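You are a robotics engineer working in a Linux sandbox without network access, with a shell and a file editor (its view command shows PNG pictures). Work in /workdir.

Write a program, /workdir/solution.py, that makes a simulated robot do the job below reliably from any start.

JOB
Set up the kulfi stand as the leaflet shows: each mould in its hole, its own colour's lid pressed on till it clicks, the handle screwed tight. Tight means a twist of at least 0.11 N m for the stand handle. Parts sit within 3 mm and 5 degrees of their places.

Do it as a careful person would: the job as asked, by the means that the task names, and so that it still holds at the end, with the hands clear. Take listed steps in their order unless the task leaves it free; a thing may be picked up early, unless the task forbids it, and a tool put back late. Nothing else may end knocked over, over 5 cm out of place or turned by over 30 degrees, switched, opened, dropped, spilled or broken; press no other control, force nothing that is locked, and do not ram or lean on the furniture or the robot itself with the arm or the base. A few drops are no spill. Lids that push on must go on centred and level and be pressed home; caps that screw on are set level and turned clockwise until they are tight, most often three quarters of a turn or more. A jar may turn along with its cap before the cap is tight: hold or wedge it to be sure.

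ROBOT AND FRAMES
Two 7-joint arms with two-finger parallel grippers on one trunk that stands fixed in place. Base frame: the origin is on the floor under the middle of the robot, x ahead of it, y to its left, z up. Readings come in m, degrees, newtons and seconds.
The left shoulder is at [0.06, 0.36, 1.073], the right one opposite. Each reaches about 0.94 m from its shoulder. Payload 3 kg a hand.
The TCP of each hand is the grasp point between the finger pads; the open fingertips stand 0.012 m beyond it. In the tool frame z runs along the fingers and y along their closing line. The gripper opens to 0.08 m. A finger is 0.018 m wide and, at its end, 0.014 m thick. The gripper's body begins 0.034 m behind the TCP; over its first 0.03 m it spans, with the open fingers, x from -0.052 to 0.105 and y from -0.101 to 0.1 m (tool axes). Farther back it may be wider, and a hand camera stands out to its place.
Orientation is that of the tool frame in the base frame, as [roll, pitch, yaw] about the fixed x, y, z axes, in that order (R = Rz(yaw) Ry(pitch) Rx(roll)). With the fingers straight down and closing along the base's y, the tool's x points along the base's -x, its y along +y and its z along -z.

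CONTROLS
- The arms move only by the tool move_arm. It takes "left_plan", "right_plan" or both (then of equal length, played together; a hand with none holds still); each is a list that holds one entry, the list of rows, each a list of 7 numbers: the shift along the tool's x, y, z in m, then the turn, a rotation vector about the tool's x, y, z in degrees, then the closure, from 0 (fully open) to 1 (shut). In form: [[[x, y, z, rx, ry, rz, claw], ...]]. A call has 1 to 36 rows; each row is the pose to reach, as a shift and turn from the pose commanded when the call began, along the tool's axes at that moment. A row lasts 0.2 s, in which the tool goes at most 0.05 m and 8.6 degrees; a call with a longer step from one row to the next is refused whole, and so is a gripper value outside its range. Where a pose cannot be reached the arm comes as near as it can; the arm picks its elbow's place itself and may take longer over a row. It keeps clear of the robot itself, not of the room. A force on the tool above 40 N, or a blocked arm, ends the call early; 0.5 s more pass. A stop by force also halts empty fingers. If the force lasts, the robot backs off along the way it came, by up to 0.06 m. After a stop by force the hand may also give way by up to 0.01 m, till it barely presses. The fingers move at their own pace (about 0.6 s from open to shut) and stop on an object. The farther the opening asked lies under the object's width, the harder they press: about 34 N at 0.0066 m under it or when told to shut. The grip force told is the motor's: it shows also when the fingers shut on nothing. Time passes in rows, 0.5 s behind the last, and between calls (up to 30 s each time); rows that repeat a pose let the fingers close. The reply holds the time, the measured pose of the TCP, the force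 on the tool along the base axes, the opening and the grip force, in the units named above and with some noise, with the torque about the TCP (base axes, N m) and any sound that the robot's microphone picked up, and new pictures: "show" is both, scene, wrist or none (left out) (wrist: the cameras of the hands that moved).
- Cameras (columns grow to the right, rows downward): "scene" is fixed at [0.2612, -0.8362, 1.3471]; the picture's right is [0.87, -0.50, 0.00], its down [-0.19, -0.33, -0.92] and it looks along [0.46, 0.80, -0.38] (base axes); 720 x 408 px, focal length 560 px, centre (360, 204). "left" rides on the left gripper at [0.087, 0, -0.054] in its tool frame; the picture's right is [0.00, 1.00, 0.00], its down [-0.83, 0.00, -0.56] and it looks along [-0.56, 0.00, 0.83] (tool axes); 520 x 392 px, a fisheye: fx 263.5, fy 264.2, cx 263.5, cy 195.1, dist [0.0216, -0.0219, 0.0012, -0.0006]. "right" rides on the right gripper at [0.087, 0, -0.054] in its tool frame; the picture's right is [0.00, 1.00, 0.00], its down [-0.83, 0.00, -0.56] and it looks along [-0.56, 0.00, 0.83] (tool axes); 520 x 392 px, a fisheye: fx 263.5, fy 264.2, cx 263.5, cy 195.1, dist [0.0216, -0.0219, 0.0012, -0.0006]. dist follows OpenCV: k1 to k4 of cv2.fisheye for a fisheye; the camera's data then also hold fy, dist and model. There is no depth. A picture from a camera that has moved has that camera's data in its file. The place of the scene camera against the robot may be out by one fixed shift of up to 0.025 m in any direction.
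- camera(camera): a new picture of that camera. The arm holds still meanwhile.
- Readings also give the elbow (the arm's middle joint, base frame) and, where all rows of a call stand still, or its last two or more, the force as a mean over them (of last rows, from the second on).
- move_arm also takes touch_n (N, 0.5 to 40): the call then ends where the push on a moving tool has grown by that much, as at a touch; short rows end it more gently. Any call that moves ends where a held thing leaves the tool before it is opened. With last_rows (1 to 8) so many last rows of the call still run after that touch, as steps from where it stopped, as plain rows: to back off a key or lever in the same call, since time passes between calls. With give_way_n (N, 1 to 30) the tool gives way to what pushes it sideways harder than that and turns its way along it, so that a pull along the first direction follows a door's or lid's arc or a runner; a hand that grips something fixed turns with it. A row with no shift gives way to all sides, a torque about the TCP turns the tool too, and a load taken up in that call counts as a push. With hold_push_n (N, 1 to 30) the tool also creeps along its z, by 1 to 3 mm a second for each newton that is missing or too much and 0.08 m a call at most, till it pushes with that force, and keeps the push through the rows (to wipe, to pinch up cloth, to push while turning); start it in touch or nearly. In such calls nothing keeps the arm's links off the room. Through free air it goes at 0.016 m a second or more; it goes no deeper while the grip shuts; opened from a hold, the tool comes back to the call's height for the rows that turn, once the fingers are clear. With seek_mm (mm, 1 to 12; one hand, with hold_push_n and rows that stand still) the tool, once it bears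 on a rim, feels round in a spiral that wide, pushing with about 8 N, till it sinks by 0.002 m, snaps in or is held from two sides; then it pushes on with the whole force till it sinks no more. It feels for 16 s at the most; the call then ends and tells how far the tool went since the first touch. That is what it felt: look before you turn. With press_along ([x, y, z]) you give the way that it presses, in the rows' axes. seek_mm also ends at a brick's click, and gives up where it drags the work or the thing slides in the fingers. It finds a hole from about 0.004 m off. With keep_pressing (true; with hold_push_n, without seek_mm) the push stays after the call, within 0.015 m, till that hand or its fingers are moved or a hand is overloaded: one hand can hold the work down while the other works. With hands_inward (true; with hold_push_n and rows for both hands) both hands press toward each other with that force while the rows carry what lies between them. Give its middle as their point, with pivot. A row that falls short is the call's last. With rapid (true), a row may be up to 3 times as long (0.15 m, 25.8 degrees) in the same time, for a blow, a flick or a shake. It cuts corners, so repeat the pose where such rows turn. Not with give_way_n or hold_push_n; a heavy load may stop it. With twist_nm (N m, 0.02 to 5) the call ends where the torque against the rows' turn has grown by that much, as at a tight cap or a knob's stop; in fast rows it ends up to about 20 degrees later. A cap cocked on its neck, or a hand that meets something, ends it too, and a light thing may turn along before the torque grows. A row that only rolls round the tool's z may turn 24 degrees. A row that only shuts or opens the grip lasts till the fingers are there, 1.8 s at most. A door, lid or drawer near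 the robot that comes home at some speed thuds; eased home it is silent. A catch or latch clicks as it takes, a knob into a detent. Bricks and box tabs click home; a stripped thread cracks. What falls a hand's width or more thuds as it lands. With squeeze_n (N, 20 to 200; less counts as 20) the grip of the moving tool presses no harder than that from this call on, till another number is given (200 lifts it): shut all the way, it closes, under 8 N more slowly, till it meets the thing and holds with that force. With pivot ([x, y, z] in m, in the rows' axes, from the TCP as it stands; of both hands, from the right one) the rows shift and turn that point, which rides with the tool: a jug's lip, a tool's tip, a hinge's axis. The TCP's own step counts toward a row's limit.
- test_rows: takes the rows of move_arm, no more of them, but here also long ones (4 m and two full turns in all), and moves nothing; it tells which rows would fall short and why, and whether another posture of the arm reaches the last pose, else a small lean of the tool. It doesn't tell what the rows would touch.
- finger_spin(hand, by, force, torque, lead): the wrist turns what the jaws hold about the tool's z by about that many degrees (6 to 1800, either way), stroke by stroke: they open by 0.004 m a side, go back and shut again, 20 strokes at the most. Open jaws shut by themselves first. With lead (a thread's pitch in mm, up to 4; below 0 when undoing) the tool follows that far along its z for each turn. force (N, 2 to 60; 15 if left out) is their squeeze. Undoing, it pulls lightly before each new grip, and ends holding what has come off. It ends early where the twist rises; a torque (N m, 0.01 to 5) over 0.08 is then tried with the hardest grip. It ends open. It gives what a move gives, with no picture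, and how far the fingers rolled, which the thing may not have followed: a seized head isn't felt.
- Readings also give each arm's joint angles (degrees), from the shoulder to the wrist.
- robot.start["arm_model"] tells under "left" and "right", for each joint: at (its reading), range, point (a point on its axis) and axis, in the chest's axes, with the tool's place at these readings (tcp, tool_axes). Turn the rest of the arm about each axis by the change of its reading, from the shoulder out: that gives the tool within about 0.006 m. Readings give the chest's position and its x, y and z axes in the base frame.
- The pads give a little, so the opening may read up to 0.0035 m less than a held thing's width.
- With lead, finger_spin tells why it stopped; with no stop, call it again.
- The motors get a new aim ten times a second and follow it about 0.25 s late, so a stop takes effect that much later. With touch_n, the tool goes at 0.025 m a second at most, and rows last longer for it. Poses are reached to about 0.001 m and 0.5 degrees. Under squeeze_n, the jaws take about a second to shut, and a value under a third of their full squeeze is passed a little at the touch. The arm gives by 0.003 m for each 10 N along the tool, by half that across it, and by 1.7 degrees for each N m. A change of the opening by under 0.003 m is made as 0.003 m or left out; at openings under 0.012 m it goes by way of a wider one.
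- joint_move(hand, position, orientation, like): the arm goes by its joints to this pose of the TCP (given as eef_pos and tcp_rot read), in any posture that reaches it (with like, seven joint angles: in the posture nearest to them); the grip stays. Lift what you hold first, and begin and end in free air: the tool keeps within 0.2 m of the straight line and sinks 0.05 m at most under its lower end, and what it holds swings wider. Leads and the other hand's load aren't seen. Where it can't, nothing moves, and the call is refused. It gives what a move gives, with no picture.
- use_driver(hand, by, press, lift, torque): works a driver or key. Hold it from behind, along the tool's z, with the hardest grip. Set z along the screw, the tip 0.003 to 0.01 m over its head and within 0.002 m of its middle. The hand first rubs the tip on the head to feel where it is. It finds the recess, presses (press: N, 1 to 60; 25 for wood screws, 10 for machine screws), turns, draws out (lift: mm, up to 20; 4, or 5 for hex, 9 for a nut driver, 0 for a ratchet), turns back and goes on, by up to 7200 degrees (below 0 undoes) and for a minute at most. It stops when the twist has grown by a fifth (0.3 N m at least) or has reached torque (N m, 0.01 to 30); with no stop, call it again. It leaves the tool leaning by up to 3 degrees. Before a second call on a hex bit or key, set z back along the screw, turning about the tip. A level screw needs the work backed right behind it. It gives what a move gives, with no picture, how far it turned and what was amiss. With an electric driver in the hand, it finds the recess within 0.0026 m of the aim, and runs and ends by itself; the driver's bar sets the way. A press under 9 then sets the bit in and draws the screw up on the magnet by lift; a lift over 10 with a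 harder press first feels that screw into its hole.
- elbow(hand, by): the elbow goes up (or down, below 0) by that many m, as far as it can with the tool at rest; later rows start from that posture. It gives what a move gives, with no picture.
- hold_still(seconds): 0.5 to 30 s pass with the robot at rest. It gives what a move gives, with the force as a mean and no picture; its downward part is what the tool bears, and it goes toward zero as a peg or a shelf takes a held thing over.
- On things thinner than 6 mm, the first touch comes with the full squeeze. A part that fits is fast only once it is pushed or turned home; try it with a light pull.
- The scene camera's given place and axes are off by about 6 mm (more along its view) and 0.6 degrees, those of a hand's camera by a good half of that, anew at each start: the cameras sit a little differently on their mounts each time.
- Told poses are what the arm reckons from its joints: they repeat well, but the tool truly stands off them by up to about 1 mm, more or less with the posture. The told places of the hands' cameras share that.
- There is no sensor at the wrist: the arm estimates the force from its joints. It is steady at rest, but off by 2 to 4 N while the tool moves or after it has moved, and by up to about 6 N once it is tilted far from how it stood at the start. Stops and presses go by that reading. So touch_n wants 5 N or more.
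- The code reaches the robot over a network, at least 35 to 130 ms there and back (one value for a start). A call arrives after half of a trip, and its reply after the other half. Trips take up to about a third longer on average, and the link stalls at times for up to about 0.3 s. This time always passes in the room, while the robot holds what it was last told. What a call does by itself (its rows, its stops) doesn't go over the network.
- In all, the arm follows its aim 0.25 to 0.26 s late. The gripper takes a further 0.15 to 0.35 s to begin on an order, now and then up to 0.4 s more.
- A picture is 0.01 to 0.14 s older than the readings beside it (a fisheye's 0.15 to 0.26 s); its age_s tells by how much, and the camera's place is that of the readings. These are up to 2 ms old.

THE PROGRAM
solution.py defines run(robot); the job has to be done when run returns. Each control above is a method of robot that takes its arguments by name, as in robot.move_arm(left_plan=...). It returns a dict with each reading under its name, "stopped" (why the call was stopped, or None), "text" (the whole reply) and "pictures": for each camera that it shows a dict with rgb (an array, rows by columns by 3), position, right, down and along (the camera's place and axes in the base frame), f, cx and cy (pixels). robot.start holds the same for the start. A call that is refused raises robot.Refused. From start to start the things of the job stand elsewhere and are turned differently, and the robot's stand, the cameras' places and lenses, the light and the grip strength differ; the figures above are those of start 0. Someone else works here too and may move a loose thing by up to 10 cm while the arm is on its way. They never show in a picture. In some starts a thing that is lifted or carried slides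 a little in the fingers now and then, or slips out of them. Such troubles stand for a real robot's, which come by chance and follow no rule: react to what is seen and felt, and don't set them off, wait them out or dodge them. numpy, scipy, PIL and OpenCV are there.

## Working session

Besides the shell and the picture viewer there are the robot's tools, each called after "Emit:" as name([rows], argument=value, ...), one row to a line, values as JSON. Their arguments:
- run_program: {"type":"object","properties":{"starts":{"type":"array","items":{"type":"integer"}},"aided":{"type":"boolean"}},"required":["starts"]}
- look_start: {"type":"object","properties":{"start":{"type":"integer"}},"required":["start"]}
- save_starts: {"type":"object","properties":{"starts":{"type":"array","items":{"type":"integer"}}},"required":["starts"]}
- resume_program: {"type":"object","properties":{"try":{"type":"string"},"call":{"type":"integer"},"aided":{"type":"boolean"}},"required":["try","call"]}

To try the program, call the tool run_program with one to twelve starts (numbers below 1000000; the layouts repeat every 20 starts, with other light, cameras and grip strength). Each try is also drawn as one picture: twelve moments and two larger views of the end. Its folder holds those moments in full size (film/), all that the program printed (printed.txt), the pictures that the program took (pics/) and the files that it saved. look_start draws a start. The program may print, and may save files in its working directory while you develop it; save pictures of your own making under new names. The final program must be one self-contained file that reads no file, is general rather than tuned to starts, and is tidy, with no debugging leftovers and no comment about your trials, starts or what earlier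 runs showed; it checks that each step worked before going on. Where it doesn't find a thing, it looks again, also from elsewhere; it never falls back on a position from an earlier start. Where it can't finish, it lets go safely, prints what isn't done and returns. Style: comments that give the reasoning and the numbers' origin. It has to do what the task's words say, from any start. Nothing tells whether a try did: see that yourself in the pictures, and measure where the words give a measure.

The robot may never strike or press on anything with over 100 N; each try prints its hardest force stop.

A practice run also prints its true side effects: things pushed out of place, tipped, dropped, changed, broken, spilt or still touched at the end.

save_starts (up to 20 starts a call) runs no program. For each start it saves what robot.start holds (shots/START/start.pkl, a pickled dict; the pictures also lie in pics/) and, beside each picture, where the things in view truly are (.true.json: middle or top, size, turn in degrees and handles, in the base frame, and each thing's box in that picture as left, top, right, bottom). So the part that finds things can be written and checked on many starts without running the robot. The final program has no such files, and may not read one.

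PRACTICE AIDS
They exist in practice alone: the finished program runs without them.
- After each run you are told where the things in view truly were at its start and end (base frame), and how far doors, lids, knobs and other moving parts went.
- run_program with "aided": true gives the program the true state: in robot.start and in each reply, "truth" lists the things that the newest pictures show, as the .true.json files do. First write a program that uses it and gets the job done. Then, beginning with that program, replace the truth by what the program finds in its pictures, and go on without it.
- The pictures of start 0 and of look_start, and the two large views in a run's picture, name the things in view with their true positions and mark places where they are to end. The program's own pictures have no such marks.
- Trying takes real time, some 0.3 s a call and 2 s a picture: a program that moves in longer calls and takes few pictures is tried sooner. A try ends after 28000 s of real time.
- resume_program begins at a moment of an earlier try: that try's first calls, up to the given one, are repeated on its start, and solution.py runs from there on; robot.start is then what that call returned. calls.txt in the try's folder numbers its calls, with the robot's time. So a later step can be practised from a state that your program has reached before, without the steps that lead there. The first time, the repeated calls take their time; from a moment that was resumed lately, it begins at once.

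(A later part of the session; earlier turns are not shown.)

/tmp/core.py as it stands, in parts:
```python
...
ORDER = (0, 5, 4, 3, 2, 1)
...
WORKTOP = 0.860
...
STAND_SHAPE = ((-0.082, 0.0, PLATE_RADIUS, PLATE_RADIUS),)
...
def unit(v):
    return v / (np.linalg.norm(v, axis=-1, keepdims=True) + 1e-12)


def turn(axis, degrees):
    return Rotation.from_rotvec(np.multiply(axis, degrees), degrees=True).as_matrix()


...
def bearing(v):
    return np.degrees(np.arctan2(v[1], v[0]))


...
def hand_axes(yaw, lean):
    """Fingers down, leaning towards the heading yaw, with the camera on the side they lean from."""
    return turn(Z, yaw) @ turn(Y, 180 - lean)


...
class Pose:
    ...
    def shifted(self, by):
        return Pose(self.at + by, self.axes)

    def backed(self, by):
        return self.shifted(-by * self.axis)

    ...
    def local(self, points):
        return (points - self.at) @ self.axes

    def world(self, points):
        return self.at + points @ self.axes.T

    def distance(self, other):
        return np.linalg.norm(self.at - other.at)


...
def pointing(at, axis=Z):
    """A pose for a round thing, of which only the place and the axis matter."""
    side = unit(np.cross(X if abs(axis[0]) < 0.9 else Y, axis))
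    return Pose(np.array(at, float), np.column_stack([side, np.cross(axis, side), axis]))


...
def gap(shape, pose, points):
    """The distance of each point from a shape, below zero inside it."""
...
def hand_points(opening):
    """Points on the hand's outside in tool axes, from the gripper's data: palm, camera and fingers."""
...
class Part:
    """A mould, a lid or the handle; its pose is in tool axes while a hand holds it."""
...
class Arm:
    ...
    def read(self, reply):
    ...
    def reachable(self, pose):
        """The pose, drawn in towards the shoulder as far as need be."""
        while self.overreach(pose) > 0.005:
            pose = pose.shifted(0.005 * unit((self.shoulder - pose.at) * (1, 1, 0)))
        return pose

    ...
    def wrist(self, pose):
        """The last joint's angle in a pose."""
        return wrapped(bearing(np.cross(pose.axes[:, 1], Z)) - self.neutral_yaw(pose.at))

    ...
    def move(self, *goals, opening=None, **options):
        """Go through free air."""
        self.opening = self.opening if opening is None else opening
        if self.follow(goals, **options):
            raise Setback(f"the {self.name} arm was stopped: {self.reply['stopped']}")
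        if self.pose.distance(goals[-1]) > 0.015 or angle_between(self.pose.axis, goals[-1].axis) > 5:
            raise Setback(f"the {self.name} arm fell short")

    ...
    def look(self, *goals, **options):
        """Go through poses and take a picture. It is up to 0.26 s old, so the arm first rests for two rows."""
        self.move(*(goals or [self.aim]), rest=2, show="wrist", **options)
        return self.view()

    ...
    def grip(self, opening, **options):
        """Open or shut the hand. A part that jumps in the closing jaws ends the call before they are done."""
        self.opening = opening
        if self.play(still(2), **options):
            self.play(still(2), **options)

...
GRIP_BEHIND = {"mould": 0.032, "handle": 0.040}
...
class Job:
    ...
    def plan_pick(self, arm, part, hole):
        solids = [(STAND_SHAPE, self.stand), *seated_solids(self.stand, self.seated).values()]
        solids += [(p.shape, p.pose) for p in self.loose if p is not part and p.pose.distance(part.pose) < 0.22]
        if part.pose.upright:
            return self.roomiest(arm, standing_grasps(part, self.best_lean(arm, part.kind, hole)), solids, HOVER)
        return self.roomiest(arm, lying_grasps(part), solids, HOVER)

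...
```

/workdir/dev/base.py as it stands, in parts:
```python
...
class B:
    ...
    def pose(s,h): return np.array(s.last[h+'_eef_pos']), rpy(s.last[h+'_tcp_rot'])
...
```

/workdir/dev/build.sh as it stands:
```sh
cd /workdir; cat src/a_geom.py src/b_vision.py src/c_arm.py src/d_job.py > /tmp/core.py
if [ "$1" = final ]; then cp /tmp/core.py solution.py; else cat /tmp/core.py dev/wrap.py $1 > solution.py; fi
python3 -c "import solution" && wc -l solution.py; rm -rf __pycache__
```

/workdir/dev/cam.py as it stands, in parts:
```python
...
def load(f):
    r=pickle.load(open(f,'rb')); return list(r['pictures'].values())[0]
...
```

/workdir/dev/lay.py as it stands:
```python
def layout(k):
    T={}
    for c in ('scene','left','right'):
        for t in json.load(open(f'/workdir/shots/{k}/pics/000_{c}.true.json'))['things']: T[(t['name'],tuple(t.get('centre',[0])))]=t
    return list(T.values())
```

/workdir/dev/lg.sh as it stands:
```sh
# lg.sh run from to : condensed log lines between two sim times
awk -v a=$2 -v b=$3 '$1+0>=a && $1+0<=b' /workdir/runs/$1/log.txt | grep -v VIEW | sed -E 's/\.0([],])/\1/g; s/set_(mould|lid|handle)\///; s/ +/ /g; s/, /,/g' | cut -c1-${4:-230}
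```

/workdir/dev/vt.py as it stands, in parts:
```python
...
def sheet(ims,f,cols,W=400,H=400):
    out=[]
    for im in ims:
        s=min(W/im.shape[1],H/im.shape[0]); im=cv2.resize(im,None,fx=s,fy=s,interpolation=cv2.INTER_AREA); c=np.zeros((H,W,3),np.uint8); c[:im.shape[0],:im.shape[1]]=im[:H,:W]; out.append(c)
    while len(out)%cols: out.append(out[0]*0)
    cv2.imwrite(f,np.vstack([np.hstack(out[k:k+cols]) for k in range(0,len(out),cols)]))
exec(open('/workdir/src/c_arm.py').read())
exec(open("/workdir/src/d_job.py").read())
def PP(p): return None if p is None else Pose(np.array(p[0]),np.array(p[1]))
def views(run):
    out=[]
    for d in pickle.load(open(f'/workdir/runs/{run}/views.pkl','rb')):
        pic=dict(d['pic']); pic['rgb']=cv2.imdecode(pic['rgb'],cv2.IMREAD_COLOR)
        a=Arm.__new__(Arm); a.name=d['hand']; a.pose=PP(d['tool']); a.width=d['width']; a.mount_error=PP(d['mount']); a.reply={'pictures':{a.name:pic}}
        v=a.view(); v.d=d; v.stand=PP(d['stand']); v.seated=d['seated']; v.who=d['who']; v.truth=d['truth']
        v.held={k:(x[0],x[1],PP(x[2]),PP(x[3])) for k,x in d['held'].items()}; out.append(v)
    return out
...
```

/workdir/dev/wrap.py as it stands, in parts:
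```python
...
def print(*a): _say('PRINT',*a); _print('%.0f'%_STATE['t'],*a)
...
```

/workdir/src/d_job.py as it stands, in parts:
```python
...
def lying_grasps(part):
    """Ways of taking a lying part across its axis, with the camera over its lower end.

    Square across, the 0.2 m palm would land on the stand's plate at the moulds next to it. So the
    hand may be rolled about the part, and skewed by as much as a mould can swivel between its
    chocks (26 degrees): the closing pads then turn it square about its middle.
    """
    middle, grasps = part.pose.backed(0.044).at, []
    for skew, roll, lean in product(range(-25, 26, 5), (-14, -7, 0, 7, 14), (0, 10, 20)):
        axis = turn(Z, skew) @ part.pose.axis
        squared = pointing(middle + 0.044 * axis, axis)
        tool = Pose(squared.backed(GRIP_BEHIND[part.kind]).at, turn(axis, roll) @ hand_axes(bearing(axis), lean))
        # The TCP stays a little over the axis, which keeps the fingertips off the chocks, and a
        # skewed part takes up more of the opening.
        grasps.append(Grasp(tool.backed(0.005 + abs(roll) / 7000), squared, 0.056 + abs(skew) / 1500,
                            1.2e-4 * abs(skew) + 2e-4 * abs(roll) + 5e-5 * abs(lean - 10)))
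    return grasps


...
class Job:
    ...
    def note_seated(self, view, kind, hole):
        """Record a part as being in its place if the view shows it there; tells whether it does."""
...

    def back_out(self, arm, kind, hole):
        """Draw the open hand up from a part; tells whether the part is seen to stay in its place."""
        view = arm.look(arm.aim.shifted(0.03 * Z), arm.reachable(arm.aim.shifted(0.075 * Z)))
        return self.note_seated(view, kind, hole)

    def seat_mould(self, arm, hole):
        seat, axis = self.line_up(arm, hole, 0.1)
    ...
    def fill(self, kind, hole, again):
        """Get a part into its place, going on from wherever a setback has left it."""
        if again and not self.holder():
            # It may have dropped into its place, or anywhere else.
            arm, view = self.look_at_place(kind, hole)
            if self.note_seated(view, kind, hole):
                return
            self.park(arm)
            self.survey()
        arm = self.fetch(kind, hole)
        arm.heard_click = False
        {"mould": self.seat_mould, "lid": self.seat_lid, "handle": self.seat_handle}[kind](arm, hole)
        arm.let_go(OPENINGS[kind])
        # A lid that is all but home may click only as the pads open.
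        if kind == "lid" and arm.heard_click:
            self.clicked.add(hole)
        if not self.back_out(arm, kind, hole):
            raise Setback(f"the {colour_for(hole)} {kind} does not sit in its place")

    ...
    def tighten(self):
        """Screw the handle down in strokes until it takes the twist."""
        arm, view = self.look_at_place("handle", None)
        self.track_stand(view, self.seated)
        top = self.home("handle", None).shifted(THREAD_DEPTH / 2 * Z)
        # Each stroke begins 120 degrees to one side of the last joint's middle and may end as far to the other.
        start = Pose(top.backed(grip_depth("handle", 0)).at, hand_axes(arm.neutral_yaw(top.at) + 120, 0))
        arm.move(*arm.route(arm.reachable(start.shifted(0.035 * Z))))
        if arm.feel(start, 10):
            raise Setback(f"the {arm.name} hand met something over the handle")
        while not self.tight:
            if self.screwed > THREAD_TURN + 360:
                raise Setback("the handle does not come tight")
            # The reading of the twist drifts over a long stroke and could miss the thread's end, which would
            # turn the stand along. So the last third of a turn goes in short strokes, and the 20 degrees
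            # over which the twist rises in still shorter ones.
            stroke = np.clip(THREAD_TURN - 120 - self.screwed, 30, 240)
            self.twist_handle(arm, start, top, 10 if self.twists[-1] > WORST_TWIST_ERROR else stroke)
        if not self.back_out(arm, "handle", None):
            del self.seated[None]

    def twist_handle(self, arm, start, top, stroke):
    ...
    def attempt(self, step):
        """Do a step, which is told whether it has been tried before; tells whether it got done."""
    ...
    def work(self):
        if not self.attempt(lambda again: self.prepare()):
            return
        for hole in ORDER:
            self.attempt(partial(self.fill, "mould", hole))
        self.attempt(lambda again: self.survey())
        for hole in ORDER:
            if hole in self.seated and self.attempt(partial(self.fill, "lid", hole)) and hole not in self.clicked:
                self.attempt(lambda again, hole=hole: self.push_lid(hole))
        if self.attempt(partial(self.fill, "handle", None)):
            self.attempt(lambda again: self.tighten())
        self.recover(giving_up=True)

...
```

```bash
cd /workdir && grep -h 'SEATED None' runs/01[4-9]*/log.txt runs/020*/log.txt | awk '{print $8}' | sort -n | tr '\n' ' '; echo; grep 'PICK\|LOOSE' runs/020_start801/log.txt | awk '$1>245 && $1<285' | cut -c1-330; grep 'PICK\|LOOSE' runs/020_start809/log.txt | awk '($1>50 && $1<90) || ($1>340 && $1<372)' | cut -c1-330; cat src/a_geom.py | sed -n 1,179p
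```

```text
0.00 0.00 0.00 0.01 0.01 0.03 0.03 0.05 0.07 0.08 0.09 0.11 0.13 0.36 0.41 0.42 0.42 0.42 0.44 0.48 0.48 0.49 0.50 0.51 0.51 0.51 0.52 0.54 0.54 0.54 0.54 0.55 0.55 0.55 0.55 0.56 0.56 0.58 0.58 0.59 0.59 0.60 0.70 0.74 0.76 0.78 0.78 0.78 0.79 0.79 0.79 0.81 0.82 0.82 0.82 0.82 0.83 0.83 0.83 0.84 0.84 0.84 0.85 0.85 0.85 0.85 0.85 0.85 0.86 0.86 0.86 0.86 0.86 0.86 0.86 0.87 0.87 0.87 0.87 0.88 0.88 0.88 0.89 0.89 0.89 0.89 0.90 0.90 0.90 0.90 0.90 0.91 0.91 0.91 0.91 0.92 0.93 0.93 0.93 0.93 0.94 0.94 0.99 
 263.3 #107 LOOSE [('mo', [677.0, 166.0, 889.0]), ('lp', [677.0, 330.0, 881.0]), ('lo', [677.0, 410.0, 881.0]), ('lg', [677.0, 251.0, 881.0]), ('mg', [827.0, -169.0, 889.0]), ('lp', [678.0, -89.0, 882.0]), ('lo', [678.0, -250.0, 881.0]), ('lg', [678.0, -169.0, 881.0]), ('hw', [714.0, -354.0, 940.0])]
 263.3 #107 PICK left mould orange merit -20.3 [-115.0, -20.0, 0.0] [677.3, 166.1, 888.5] [-0.75, -0.64, 0.16] err [1.4, -3.7, -4.4] tilt 81.0/97
 277.7 #110 PICK left mould orange merit -7.4 [-104.0, -20.0, 0.0] [683.8, 166.6, 884.8] [-0.63, -0.78, 0.0] err [2.4, 3.0, -1.3] tilt 89.9/97
  67.9 #28 LOOSE [('mp', [723.0, 156.0, 889.0]), ('mo', [721.0, 237.0, 888.0]), ('mg', [720.0, 317.0, 888.0]), ('lp', [573.0, 234.0, 882.0]), ('lo', [571.0, 314.0, 881.0]), ('lg', [575.0, 154.0, 881.0]), ('mp', [683.0, -216.0, 888.0]), ('mo', [714.0, -340.0, 889.0]), ('mg', [716.0, -271.0, 889.0]), ('lp', [574.0, -172.0, 882.0])
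  67.9 #28 PICK right mould pink merit -16.5 [132.0, -0.0, -14.0] [683.3, -215.6, 888.5] [-0.92, 0.36, 0.16] err [3.8, 3.6, -4.4] tilt 81.0/90
  82.0 #31 PICK right mould pink merit -14.0 [131.0, 0.0, -14.0] [683.3, -215.1, 888.7] [-0.87, 0.49, -0.01] err [1.6, -1.8, 3.3] tilt 90.8/90
 360.9 #140 PICK right mould green merit -5.1 [-9.0, 0.0, 0.0] [716.5, -270.5, 888.5] [0.98, -0.15, 0.16] err [0.5, 0.2, -0.4] tilt 81.0/81
 370.2 #143 PICK right mould green merit -3.8 [-9.0, 0.0, 0.0] [715.1, -270.6, 889.8] [0.98, -0.15, 0.15] err [-0.9, -0.1, 1.3] tilt 81.5/81
"""Set up the kulfi stand: six moulds, their six lids, then the handle.

The moulds lie on their sides, so one hand picks each up by its cone and offers it to the other,
which takes it by the neck and lowers it into its hole. Lids and handle go straight to the stand.
Everything is found by fitting the outline of its shape to the hand cameras' pictures, just before
it is used. Lengths are in m, angles in degrees, forces in N, all in the base frame.
"""
from contextlib import suppress
from dataclasses import dataclass
from functools import cached_property, partial
from itertools import product

import cv2
import numpy as np
from scipy.ndimage import gaussian_filter1d
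from scipy.spatial.transform import Rotation

X, Y, Z = np.eye(3)

# The leaflet's plan, hole by hole, anticlockwise seen from above and starting with the far left
# hole (30 degrees left of straight ahead). Its steps 2 and 4 deal with the first three holes of
# ORDER, steps 3 and 5 with the other three, and step 6 is the handle.
PLAN = ("pink", "green", "orange", "pink", "green", "orange")
FIRST_HOLE = 30
ORDER = (0, 5, 4, 3, 2, 1)

# Measured sizes of the worktop, the trays and the stand.
WORKTOP = 0.860
TRAY_FLOOR = WORKTOP + 0.004
PLATE_TOP = WORKTOP + 0.082
PLATE_RADIUS = 0.089
HOLE_RING = 0.060
HOLE_RADIUS = 0.0202

# Measured shapes. Each is a stack of truncated cones (from, to, radius at from, radius at to)
# along the part's axis, with zero at the face that is on top when the part is in its place.
SHAPES = {
    "mould": ((-0.087, -0.018, 0.0104, 0.019), (-0.018, -0.013, 0.0221, 0.0221), (-0.013, 0.0, 0.0189, 0.0189)),
    "lid": ((-0.0172, -0.0014, 0.0231, 0.0231), (-0.0014, 0.0, 0.0231, 0.0218)),
    "handle": ((-0.0745, -0.061, 0.011, 0.011), (-0.061, -0.052, 0.011, 0.007), (-0.052, -0.0175, 0.007, 0.007),
               (-0.0175, -0.0037, 0.0157, 0.0157), (-0.0037, 0.0, 0.0157, 0.013)),
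}
KNOB_SHAPE = SHAPES["handle"][3:]
STAND_SHAPE = ((-0.082, 0.0, PLATE_RADIUS, PLATE_RADIUS),)
# How far each part's top stands over the plate when it is home, and what shows of it there.
SEATED_TOP = {"mould": 0.018, "lid": 0.0207, "handle": 0.075}
SEATED_SHAPES = {"mould": ((-0.017, -0.0137, 0.0225, 0.0225), (-0.0137, -0.0008, 0.0194, 0.0194)),
                 "lid": ((-0.0203, -0.017, 0.0225, 0.0225), *SHAPES["lid"]), "handle": SHAPES["handle"]}
# The ways in which a loose part rests: the slope of its axis (a lying one rests on its two widest
# ends), the height of its top face over the tray's floor, and how far behind that face the middle
# of its picture from above is. The handle only lies if it has fallen.
POSTURES = {"mould": ((9, 0.0245, 0.044),), "lid": ((90, 0.0175, 0.005),),
            "handle": ((90, 0.0755, 0.008), (5, 0.016, 0.037))}
# The parts' hues in the hand cameras' pictures.
HUES = {"pink": 340, "orange": 30, "green": 101}


class Setback(Exception):
    """A step went wrong in a way that a fresh attempt may put right."""


# ---------------------------------------------------------------------------------- geometry

def unit(v):
    return v / (np.linalg.norm(v, axis=-1, keepdims=True) + 1e-12)


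def turn(axis, degrees):
    return Rotation.from_rotvec(np.multiply(axis, degrees), degrees=True).as_matrix()


def heading(degrees):
    a = np.radians(degrees)
    return np.stack([np.cos(a), np.sin(a), np.zeros_like(a)], -1)


def bearing(v):
    return np.degrees(np.arctan2(v[1], v[0]))


def wrapped(degrees, period=360):
    return (degrees + period / 2) % period - period / 2


def angle_between(a, b):
    return np.degrees(np.arctan2(np.linalg.norm(np.cross(a, b)), a @ b))


def swing(a, b):
    """The smallest rotation that takes direction a to direction b."""
    return turn(unit(np.cross(a, b)), angle_between(a, b))


def hand_axes(yaw, lean):
    """Fingers down, leaning towards the heading yaw, with the camera on the side they lean from."""
    return turn(Z, yaw) @ turn(Y, 180 - lean)


@dataclass(eq=False)
class Pose:
    at: np.ndarray
    axes: np.ndarray

    @property
    def axis(self):
        return self.axes[:, 2]

    @property
    def upright(self):
        return self.axis[2] > 0.7

    def __matmul__(self, other):
        return Pose(self.at + self.axes @ other.at, self.axes @ other.axes)

    def inverse(self):
        return Pose(-self.axes.T @ self.at, self.axes.T)

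    def shifted(self, by):
        return Pose(self.at + by, self.axes)

    def backed(self, by):
        return self.shifted(-by * self.axis)

    def raised_to(self, height):
        return self.shifted(max(0, height - self.at[2]) * Z)

    def nudged(self, step):
        """Moved by step[:3] and turned about its own place by the rotation vector step[3:] (radians)."""
        return Pose(self.at + step[:3], Rotation.from_rotvec(step[3:]).as_matrix() @ self.axes)

    def local(self, points):
        return (points - self.at) @ self.axes

    def world(self, points):
        return self.at + points @ self.axes.T

    def distance(self, other):
        return np.linalg.norm(self.at - other.at)


ORIGIN = Pose(np.zeros(3), np.eye(3))


def pointing(at, axis=Z):
    """A pose for a round thing, of which only the place and the axis matter."""
    side = unit(np.cross(X if abs(axis[0]) < 0.9 else Y, axis))
    return Pose(np.array(at, float), np.column_stack([side, np.cross(axis, side), axis]))


def pierces(shape, pose, eye, points, upto=np.inf):
    """Tell which sight lines from the eye through the points meet a shape; upto=1 ends them at the points."""
    e, d = pose.local(eye), (points - eye) @ pose.axes
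    rise = np.where(abs(d[..., 2]) < 1e-9, 1e-9, d[..., 2])
    met = np.zeros(rise.shape, bool)
    for s0, s1, r0, r1 in shape:
        # Within a cone's slab, (distance from the axis)^2 - radius^2 is a parabola along the line.
        slope = (r1 - r0) / (s1 - s0)
        ends = (s0 - e[2]) / rise, (s1 - e[2]) / rise
        first, last = np.maximum(np.minimum(*ends), 0), np.minimum(np.maximum(*ends), upto)
        r = r0 + slope * (e[2] - s0)
        a = (d[..., :2] ** 2).sum(-1) - (slope * rise) ** 2
        b = d[..., :2] @ e[:2] - slope * rise * r
        c = e[:2] @ e[:2] - r * r
        for t in (first, last, np.clip(-b / (a + 1e-15), first, last)):
            met |= (first < last) & (a * t * t + 2 * b * t + c < 0)
    return met


def gap(shape, pose, points):
    """The distance of each point from a shape, below zero inside it."""
    p = pose.local(points)
    off_axis, along = np.hypot(p[..., 0], p[..., 1]), p[..., 2]
    gaps = []
    for s0, s1, r0, r1 in shape:
        a, b = off_axis - np.interp(along, (s0, s1), (r0, r1)), np.maximum(s0 - along, along - s1)
        gaps.append(np.where((a > 0) & (b > 0), np.hypot(a, b), np.maximum(a, b)))
    return np.min(gaps, axis=0)
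```

```bash
cd /workdir && cat > /tmp/nr.py <<'E'
exec(open('/workdir/dev/vt.py').read())
ims=[]
for run,c in (('020_start801',110),('020_start809',31),('020_start809',143),('020_start802',None)):
    V=views(run)
    if c is None:
        vs=[v for v in V if 'measure_loose' in v.who and 60<v.d['call']<130]
        print([(v.d['call']) for v in vs]); vs=vs[2:5]
    else: vs=[v for v in V if v.d['call']==c]
    for v in vs: ims.append(v.picture['rgb'][::-1,::-1,::-1])
sheet(ims,'/workdir/v/nr.png',3,520,392)
E
python3 /tmp/nr.py; sh dev/lg.sh 020_start802 143 330 200 | grep -v '^ *[0-9.]* #[0-9]* [lr] ' | cut -c1-250
```

```text
[73, 74, 94, 95, 115, 116, 128, 129]
 149.6 #64 STAND q 0.70 moved 0.6 err [0.3,0.7,-0] tilt 0.0/0 yaw 32.8
 149.6 #64 SEATED 4 mould False q 0.00 [0,0,0]
 155.9 #67 LOOSE [('mp',[726,150,888]),('lp',[578,230,881]),('lo',[578,310,881]),('mo',[717,-345,889]),('mg',[720,-264,889]),('lp',[575,-179,881]),('lo',[569,-339,881]),('lg',[572,-259,881]),('hw',[65
 164.0 #71 PICK left mould green merit -1.9 [152,-0,14] [557.2,135.7,888.5] [-0.92,0.35,0.16] err [4.8,-3.6,-13.4] tilt 81.0/73
 178.3 #74 PRINT Setback: the green mould is no longer where it was.
 188.6 #77 STAND q 0.70 moved 0.3 err [0,0.5,-0] tilt 0.0/0 yaw 32.9
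 188.6 #77 SEATED 4 mould False q 0.00 [0,0,0]
 194.8 #80 LOOSE [('mp',[726,150,889]),('lp',[578,230,881]),('lo',[578,310,881]),('mo',[717,-345,889]),('mg',[720,-264,889]),('lp',[575,-179,881]),('lo',[569,-339,881]),('lg',[572,-259,881]),('hw',[65
 217.2 #92 PICK left mould green merit 3.4 [147,-0,14] [557.6,154.3,888.5] [-0.85,0.5,0.16] err [2.1,8.3,-13.4] tilt 81.0/73
 231.8 #95 PRINT Setback: the green mould is no longer where it was.
 242.6 #98 STAND q 0.71 moved 0.4 err [0.3,0.8,-0] tilt 0.0/0 yaw 32.9
 242.6 #98 SEATED 4 mould False q 0.00 [0,0,0]
 250.3 #101 LOOSE [('mp',[727,150,888]),('lp',[578,230,881]),('lo',[578,311,881]),('mo',[717,-345,889]),('mg',[720,-265,888]),('lp',[575,-179,882]),('lo',[569,-339,881]),('lg',[572,-259,881]),('hw',[6
 272.6 #113 PICK left mould green merit 4.4 [145,-0,14] [557.4,154.4,888.5] [-0.84,0.52,0.16] err [1.3,7.5,-13.4] tilt 81.0/73
 287.2 #116 PRINT Setback: the green mould is no longer where it was.
 297.9 #119 STAND q 0.72 moved 0.6 err [0.4,0.2,-0] tilt 0.0/0 yaw 32.8
 297.9 #119 SEATED 4 mould False q 0.00 [0,0,0]
 304.1 #122 LOOSE [('mp',[727,150,888]),('lp',[578,230,881]),('lo',[578,310,881]),('mo',[716,-345,889]),('mg',[719,-264,888]),('lp',[575,-179,881]),('lo',[569,-339,881]),('lg',[572,-259,881]),('hw',[6
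 312.7 #126 PICK left mould green merit -1.9 [152,-0,14] [557.2,135.7,888.5] [-0.92,0.35,0.16] err [4.8,-3.6,-13.4] tilt 81.0/73
 327.0 #129 PICK left mould green merit 8.1 [151,-0,14] [551.4,138.8,897.4] [-0.93,0.35,0.11] err [-0.7,-0.6,-2.7] tilt 83.4/73
```

View /workdir/v/nr.png

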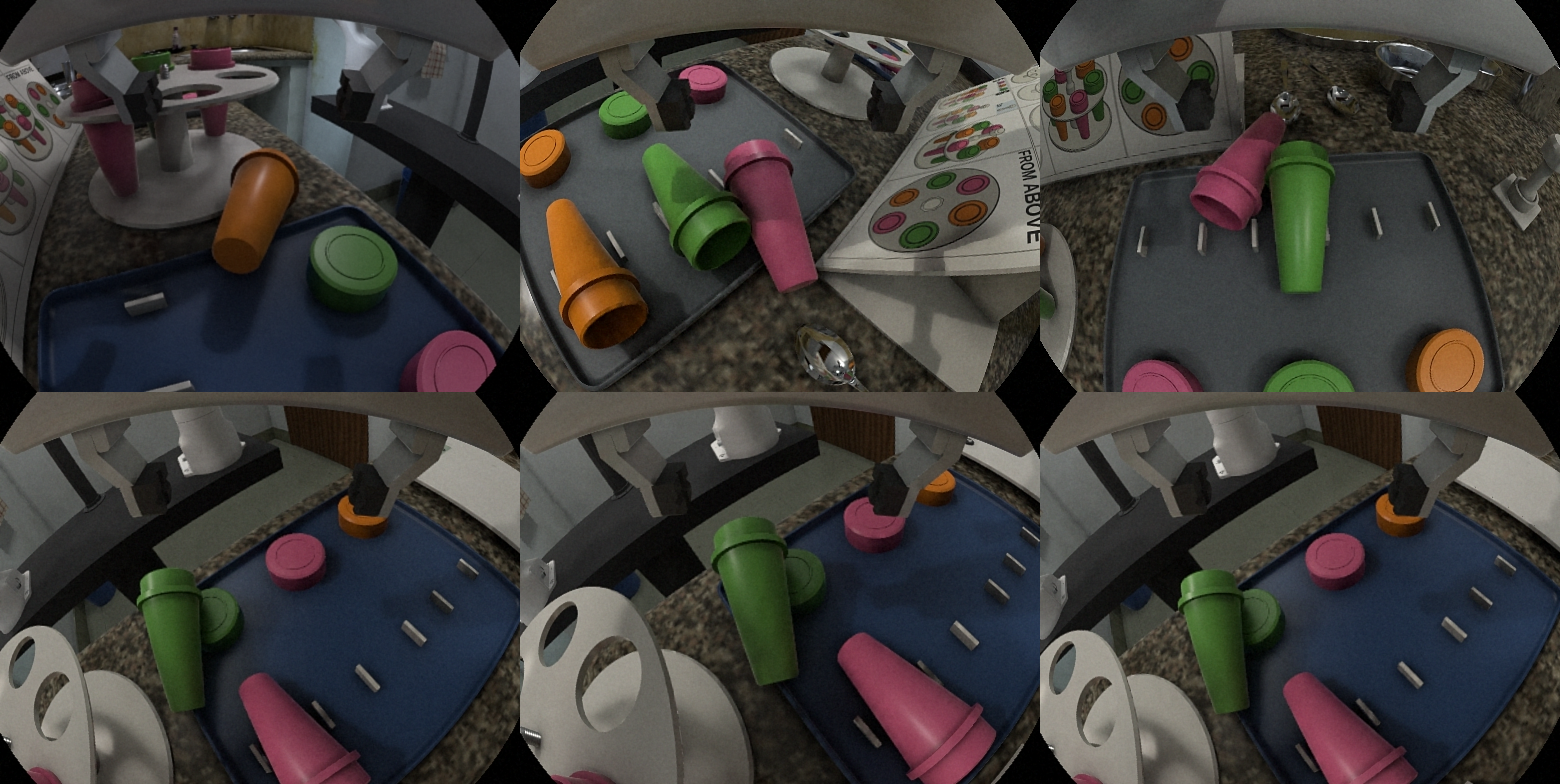

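```bash
cd /workdir && cat > /tmp/nr2.py <<'E'
exec(open('/workdir/dev/vt.py').read())
def job(v,foot):
    J=Job.__new__(Job); J.stand=v.stand; J.seated=v.seated; J.loose=[Part(k,c,PP(p)) for k,c,p in v.d['loose']]; J.leaflet_foot=np.array([foot,0,WORKTOP]); return J
def arm(name):
    a=Arm.__new__(Arm); a.name=name; a.side=1 if name=='left' else -1; a.shoulder=np.array([0.06,0.36*a.side,1.073]); return a
for run,c,col,top,ax in (('020_start801',110,'orange',[683.8,166.6,884.8],[-.63,-.78,0]),('020_start809',31,'pink',[683.3,-215.1,888.7],[-.87,.49,-.01])):
    V=views(run); v=[v for v in V if v.d['call']==c][0]
    v0=[v for v in V if v.d['loose']][1]; m=[p[0][0]+0.02 for k,cc,p in v0.d['loose'] if k=='mould']
    J=job(v,max(v.stand.at[0]+.085,np.median(m))); print(run,'foot',J.leaflet_foot,'stand',v.stand.at)
    part=min([p for p in J.loose if p.kind=='mould' and p.colour==col],key=lambda p:np.linalg.norm(p.pose.at-np.array(top)/1e3)); part.pose=pointing(np.array(top)/1e3,unit(np.array(ax)))
    a=arm(v.d['hand'])
    for gb in (0.032,0.045,0.055):
        GRIP_BEHIND['mould']=gb
        r,g=J.plan_pick(a,part,0); pts=g.tool.world(hand_points(g.opening))
        print(gb,'room %.1f'%(r*1e3),'stand %.1f'%(gap(STAND_SHAPE,J.stand,pts).min()*1e3),[(str(p),round(gap(p.shape,p.pose,pts).min()*1e3,1)) for p in J.loose if p is not part and p.pose.distance(part.pose)<.15],'wrist',a.wrist(g.tool))
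        L=J.loose; J.loose=[part]; r,g=J.plan_pick(a,part,0); J.loose=L; print('   alone %.1f'%(r*1e3),'wrist',a.wrist(g.tool))
E
python3 /tmp/nr2.py
```

```text
020_start801 foot [0.85 0.   0.86] stand [0.74 0.09 0.94]
0.032 room -7.7 stand -7.7 [('green lid', np.float64(20.1))] wrist -44.31812520993549
   alone -7.7 wrist -44.31812520993549
0.045 room 5.3 stand 5.3 [('green lid', np.float64(7.6))] wrist -45.42878892253046
   alone 5.3 wrist -45.42878892253046
0.055 room 5.4 stand 6.7 [('green lid', np.float64(5.4))] wrist -51.21939768174272
   alone 12.0 wrist -46.282970080284514
020_start809 foot [0.74 0.   0.86] stand [ 0.63 -0.01  0.94]
0.032 room -13.9 stand 109.8 [('orange mould', np.float64(21.0)), ('green mould', np.float64(-13.9)), ('pink lid', np.float64(94.3)), ('green lid', np.float64(41.0))] wrist 74.37608755720288
   alone -11.1 wrist 74.37608755720288
0.045 room -18.7 stand 121.1 [('orange mould', np.float64(13.8)), ('green mould', np.float64(-13.0)), ('pink lid', np.float64(106.7)), ('green lid', np.float64(51.7))] wrist 75.34322490646755
   alone -18.7 wrist 75.34322490646755
0.055 room -24.6 stand 130.0 [('orange mould', np.float64(9.7)), ('green mould', np.float64(-12.4)), ('pink lid', np.float64(116.3)), ('green lid', np.float64(60.4))] wrist 76.07449522686079
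   alone -24.6 wrist 76.07449522686079
```

```bash
cd /workdir && cat /tmp/ed.py | head -20 && python3 - <<'E'
p='/workdir/src/d_job.py'; s=open(p).read()
def sub(a,b):
    global s
    assert s.count(a)==1,a
    s=s.replace(a,b)
sub('''    chocks (26 degrees): the closing pads then turn it square about its middle.
    """
    middle, grasps = part.pose.backed(0.044).at, []
    for skew, roll, lean in product(range(-25, 26, 5), (-14, -7, 0, 7, 14), (0, 10, 20)):
''','''    chocks (26 degrees): the closing pads then turn it square about its middle. A part that has
    rolled up against something may be taken farther from its top, if no other grasp is clear.
    """
    middle, grasps = part.pose.backed(0.044).at, []
    for skew, roll, lean, farther in product(range(-25, 26, 5), (-14, -7, 0, 7, 14), (0, 10, 20), (0, 0.013)):
''')
sub('''        tool = Pose(squared.backed(GRIP_BEHIND[part.kind]).at, turn(axis, roll) @ hand_axes(bearing(axis), lean))
''','''        grip = squared.backed(GRIP_BEHIND[part.kind] + farther)
        tool = Pose(grip.at, turn(axis, roll) @ hand_axes(bearing(axis), lean))
''')
sub('''1.2e-4 * abs(skew) + 2e-4 * abs(roll) + 5e-5 * abs(lean - 10)))''','''1.2e-4 * abs(skew) + 2e-4 * abs(roll) + 5e-5 * abs(lean - 10) + 0.8 * farther))''')
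sub('''        if not self.back_out(arm, "handle", None):
            del self.seated[None]
''','''        # The twist that it took has shown that it is on its thread.
        arm.move(arm.reachable(arm.aim.shifted(0.05 * Z)))
''')
sub('''        for hole in ORDER:
            self.attempt(partial(self.fill, "mould", hole))
''','''        # A fallen mould that is hemmed in by the others may be free by the second round.
        for hole in 2 * ORDER:
            if hole not in self.seated:
                self.attempt(partial(self.fill, "mould", hole))
''')
sub('''    def back_out(self, arm, kind, hole):
        """Draw the open hand up from a part; tells whether the part is seen to stay in its place."""
        view = arm.look(arm.aim.shifted(0.03 * Z), arm.reachable(arm.aim.shifted(0.075 * Z)))
        return self.note_seated(view, kind, hole)

''','')
sub('''        if not self.back_out(arm, kind, hole):
''','''        view = arm.look(arm.aim.shifted(0.03 * Z), arm.reachable(arm.aim.shifted(0.075 * Z)))
        if not self.note_seated(view, kind, hole):
''')
open(p,'w').write(s)
E
grep -h 'PICK.*mould' runs/01[4679]*/log.txt | awk '{print $8}' | sort -n | awk '{a[NR]=$1} END{print NR, a[1],a[int(NR*.01)],a[int(NR*.05)],a[int(NR*.1)],a[int(NR*.25)],a[int(NR/2)]}'; sed -i 's/(0.032,0.045,0.055)/(0.032,)/' /tmp/nr2.py; python3 /tmp/nr2.py
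```

```text
def sub(f,a,b,n=1):
    s=open(f).read(); assert s.count(a)>=1,(f,a)
    if n: assert s.count(a)==n,(f,a,s.count(a))
    open(f,'w').write(s.replace(a,b))
def between(f,a,b,new):
    s=open(f).read(); i=s.index(a); j=s.index(b,i) if b else len(s); open(f,'w').write(s[:i]+new+s[j:])
A,B,C,D=('/workdir/src/'+x+'.py' for x in('a_geom','b_vision','c_arm','d_job'))
W='/workdir/dev/wrap.py'
458 2.8 2.9 5.1 8.4 11.8 12.0
020_start801 foot [0.85 0.   0.86] stand [0.74 0.09 0.94]
0.032 room 5.3 stand 5.3 [('green lid', np.float64(7.6))] wrist -45.42878892253046
   alone 5.3 wrist -45.42878892253046
020_start809 foot [0.74 0.   0.86] stand [ 0.63 -0.01  0.94]
0.032 room -13.9 stand 109.8 [('orange mould', np.float64(21.0)), ('green mould', np.float64(-13.9)), ('pink lid', np.float64(94.3)), ('green lid', np.float64(41.0))] wrist 74.37608755720288
   alone -11.1 wrist 74.37608755720288
```

```bash
cd /workdir && cat > /tmp/nr3.py <<'E'
exec(open('/workdir/dev/vt.py').read())
import os
from multiprocessing import Pool
def arm(name):
    a=Arm.__new__(Arm); a.name=name; a.side=1 if name=='left' else -1; a.shoulder=np.array([0.06,0.36*a.side,1.073]); return a
def one(run):
    D=pickle.load(open(f'/workdir/runs/{run}/views.pkl','rb')); out=[]
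    d=[d for d in D if 'measure_loose' in d['who']][0]
    J=Job.__new__(Job); J.stand=PP(d['stand']); J.loose=[Part(k,c,PP(p)) for k,c,p in d['loose']]
    m=[p.pose.at[0]+0.02 for p in J.loose if p.kind=='mould']; J.leaflet_foot=np.array([max(J.stand.at[0]+.085,np.median(m)),0,WORKTOP])
    for seated in ({},{k:'mould' for k in range(5)}):
        J.seated=seated
        for p in J.loose:
            if p.kind!='mould': continue
            a=arm('left' if p.pose.at[1]>0 else 'right'); t=time.time(); r,g=J.plan_pick(a,p,0)
            out.append((round(r*1e3,1),round(-g.part.local(g.tool.at)[2]*1e3),round(time.time()-t,2)))
    return run,out
runs=sorted(r for r in os.listdir('/workdir/runs') if r[:3] in('014','016','017'))
with Pool(4) as P:
    for run,out in P.map(one,runs): print(run,min(o[0] for o in out),[o for o in out if o[1]>38],max(o[2] for o in out))
E
python3 /tmp/nr3.py
```

```text
014_start300 5.7 [] 0.44
014_start301 9.8 [] 0.37
014_start302 11.2 [] 0.35
014_start303 10.0 [] 0.36
014_start304 6.5 [] 0.36
014_start305 11.3 [] 0.35
014_start306 10.1 [] 0.36
014_start307 4.4 [] 0.41
014_start308 3.7 [] 0.36
014_start309 11.4 [] 0.39
014_start310 8.5 [] 0.41
014_start311 10.4 [] 0.36
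016_start312 12.0 [] 0.36
016_start313 10.7 [] 0.35
016_start314 4.8 [] 0.35
016_start315 5.7 [] 0.35
016_start316 3.0 [] 0.36
016_start317 11.2 [] 0.35
016_start318 11.9 [] 0.35
016_start319 11.2 [] 0.36
016_start420 6.4 [] 0.35
016_start421 9.9 [] 0.36
016_start422 11.1 [] 0.37
016_start423 10.0 [] 0.35
017_start524 8.5 [] 0.34
017_start545 11.1 [] 0.34
017_start566 9.1 [] 0.41
017_start587 3.0 [] 0.35
017_start608 4.6 [] 0.37
017_start629 10.7 [] 0.44
017_start650 7.5 [] 0.36
017_start671 10.2 [] 0.35
017_start692 12.0 [] 0.37
017_start713 10.6 [] 0.34
017_start734 2.9 [] 0.36
017_start756 3.0 [] 0.38
```

```bash
cd /workdir && sh dev/build.sh dev/inject3.py && awk 'length>120' src/*.py | wc -l
```

```text
1518 solution.py
0
```

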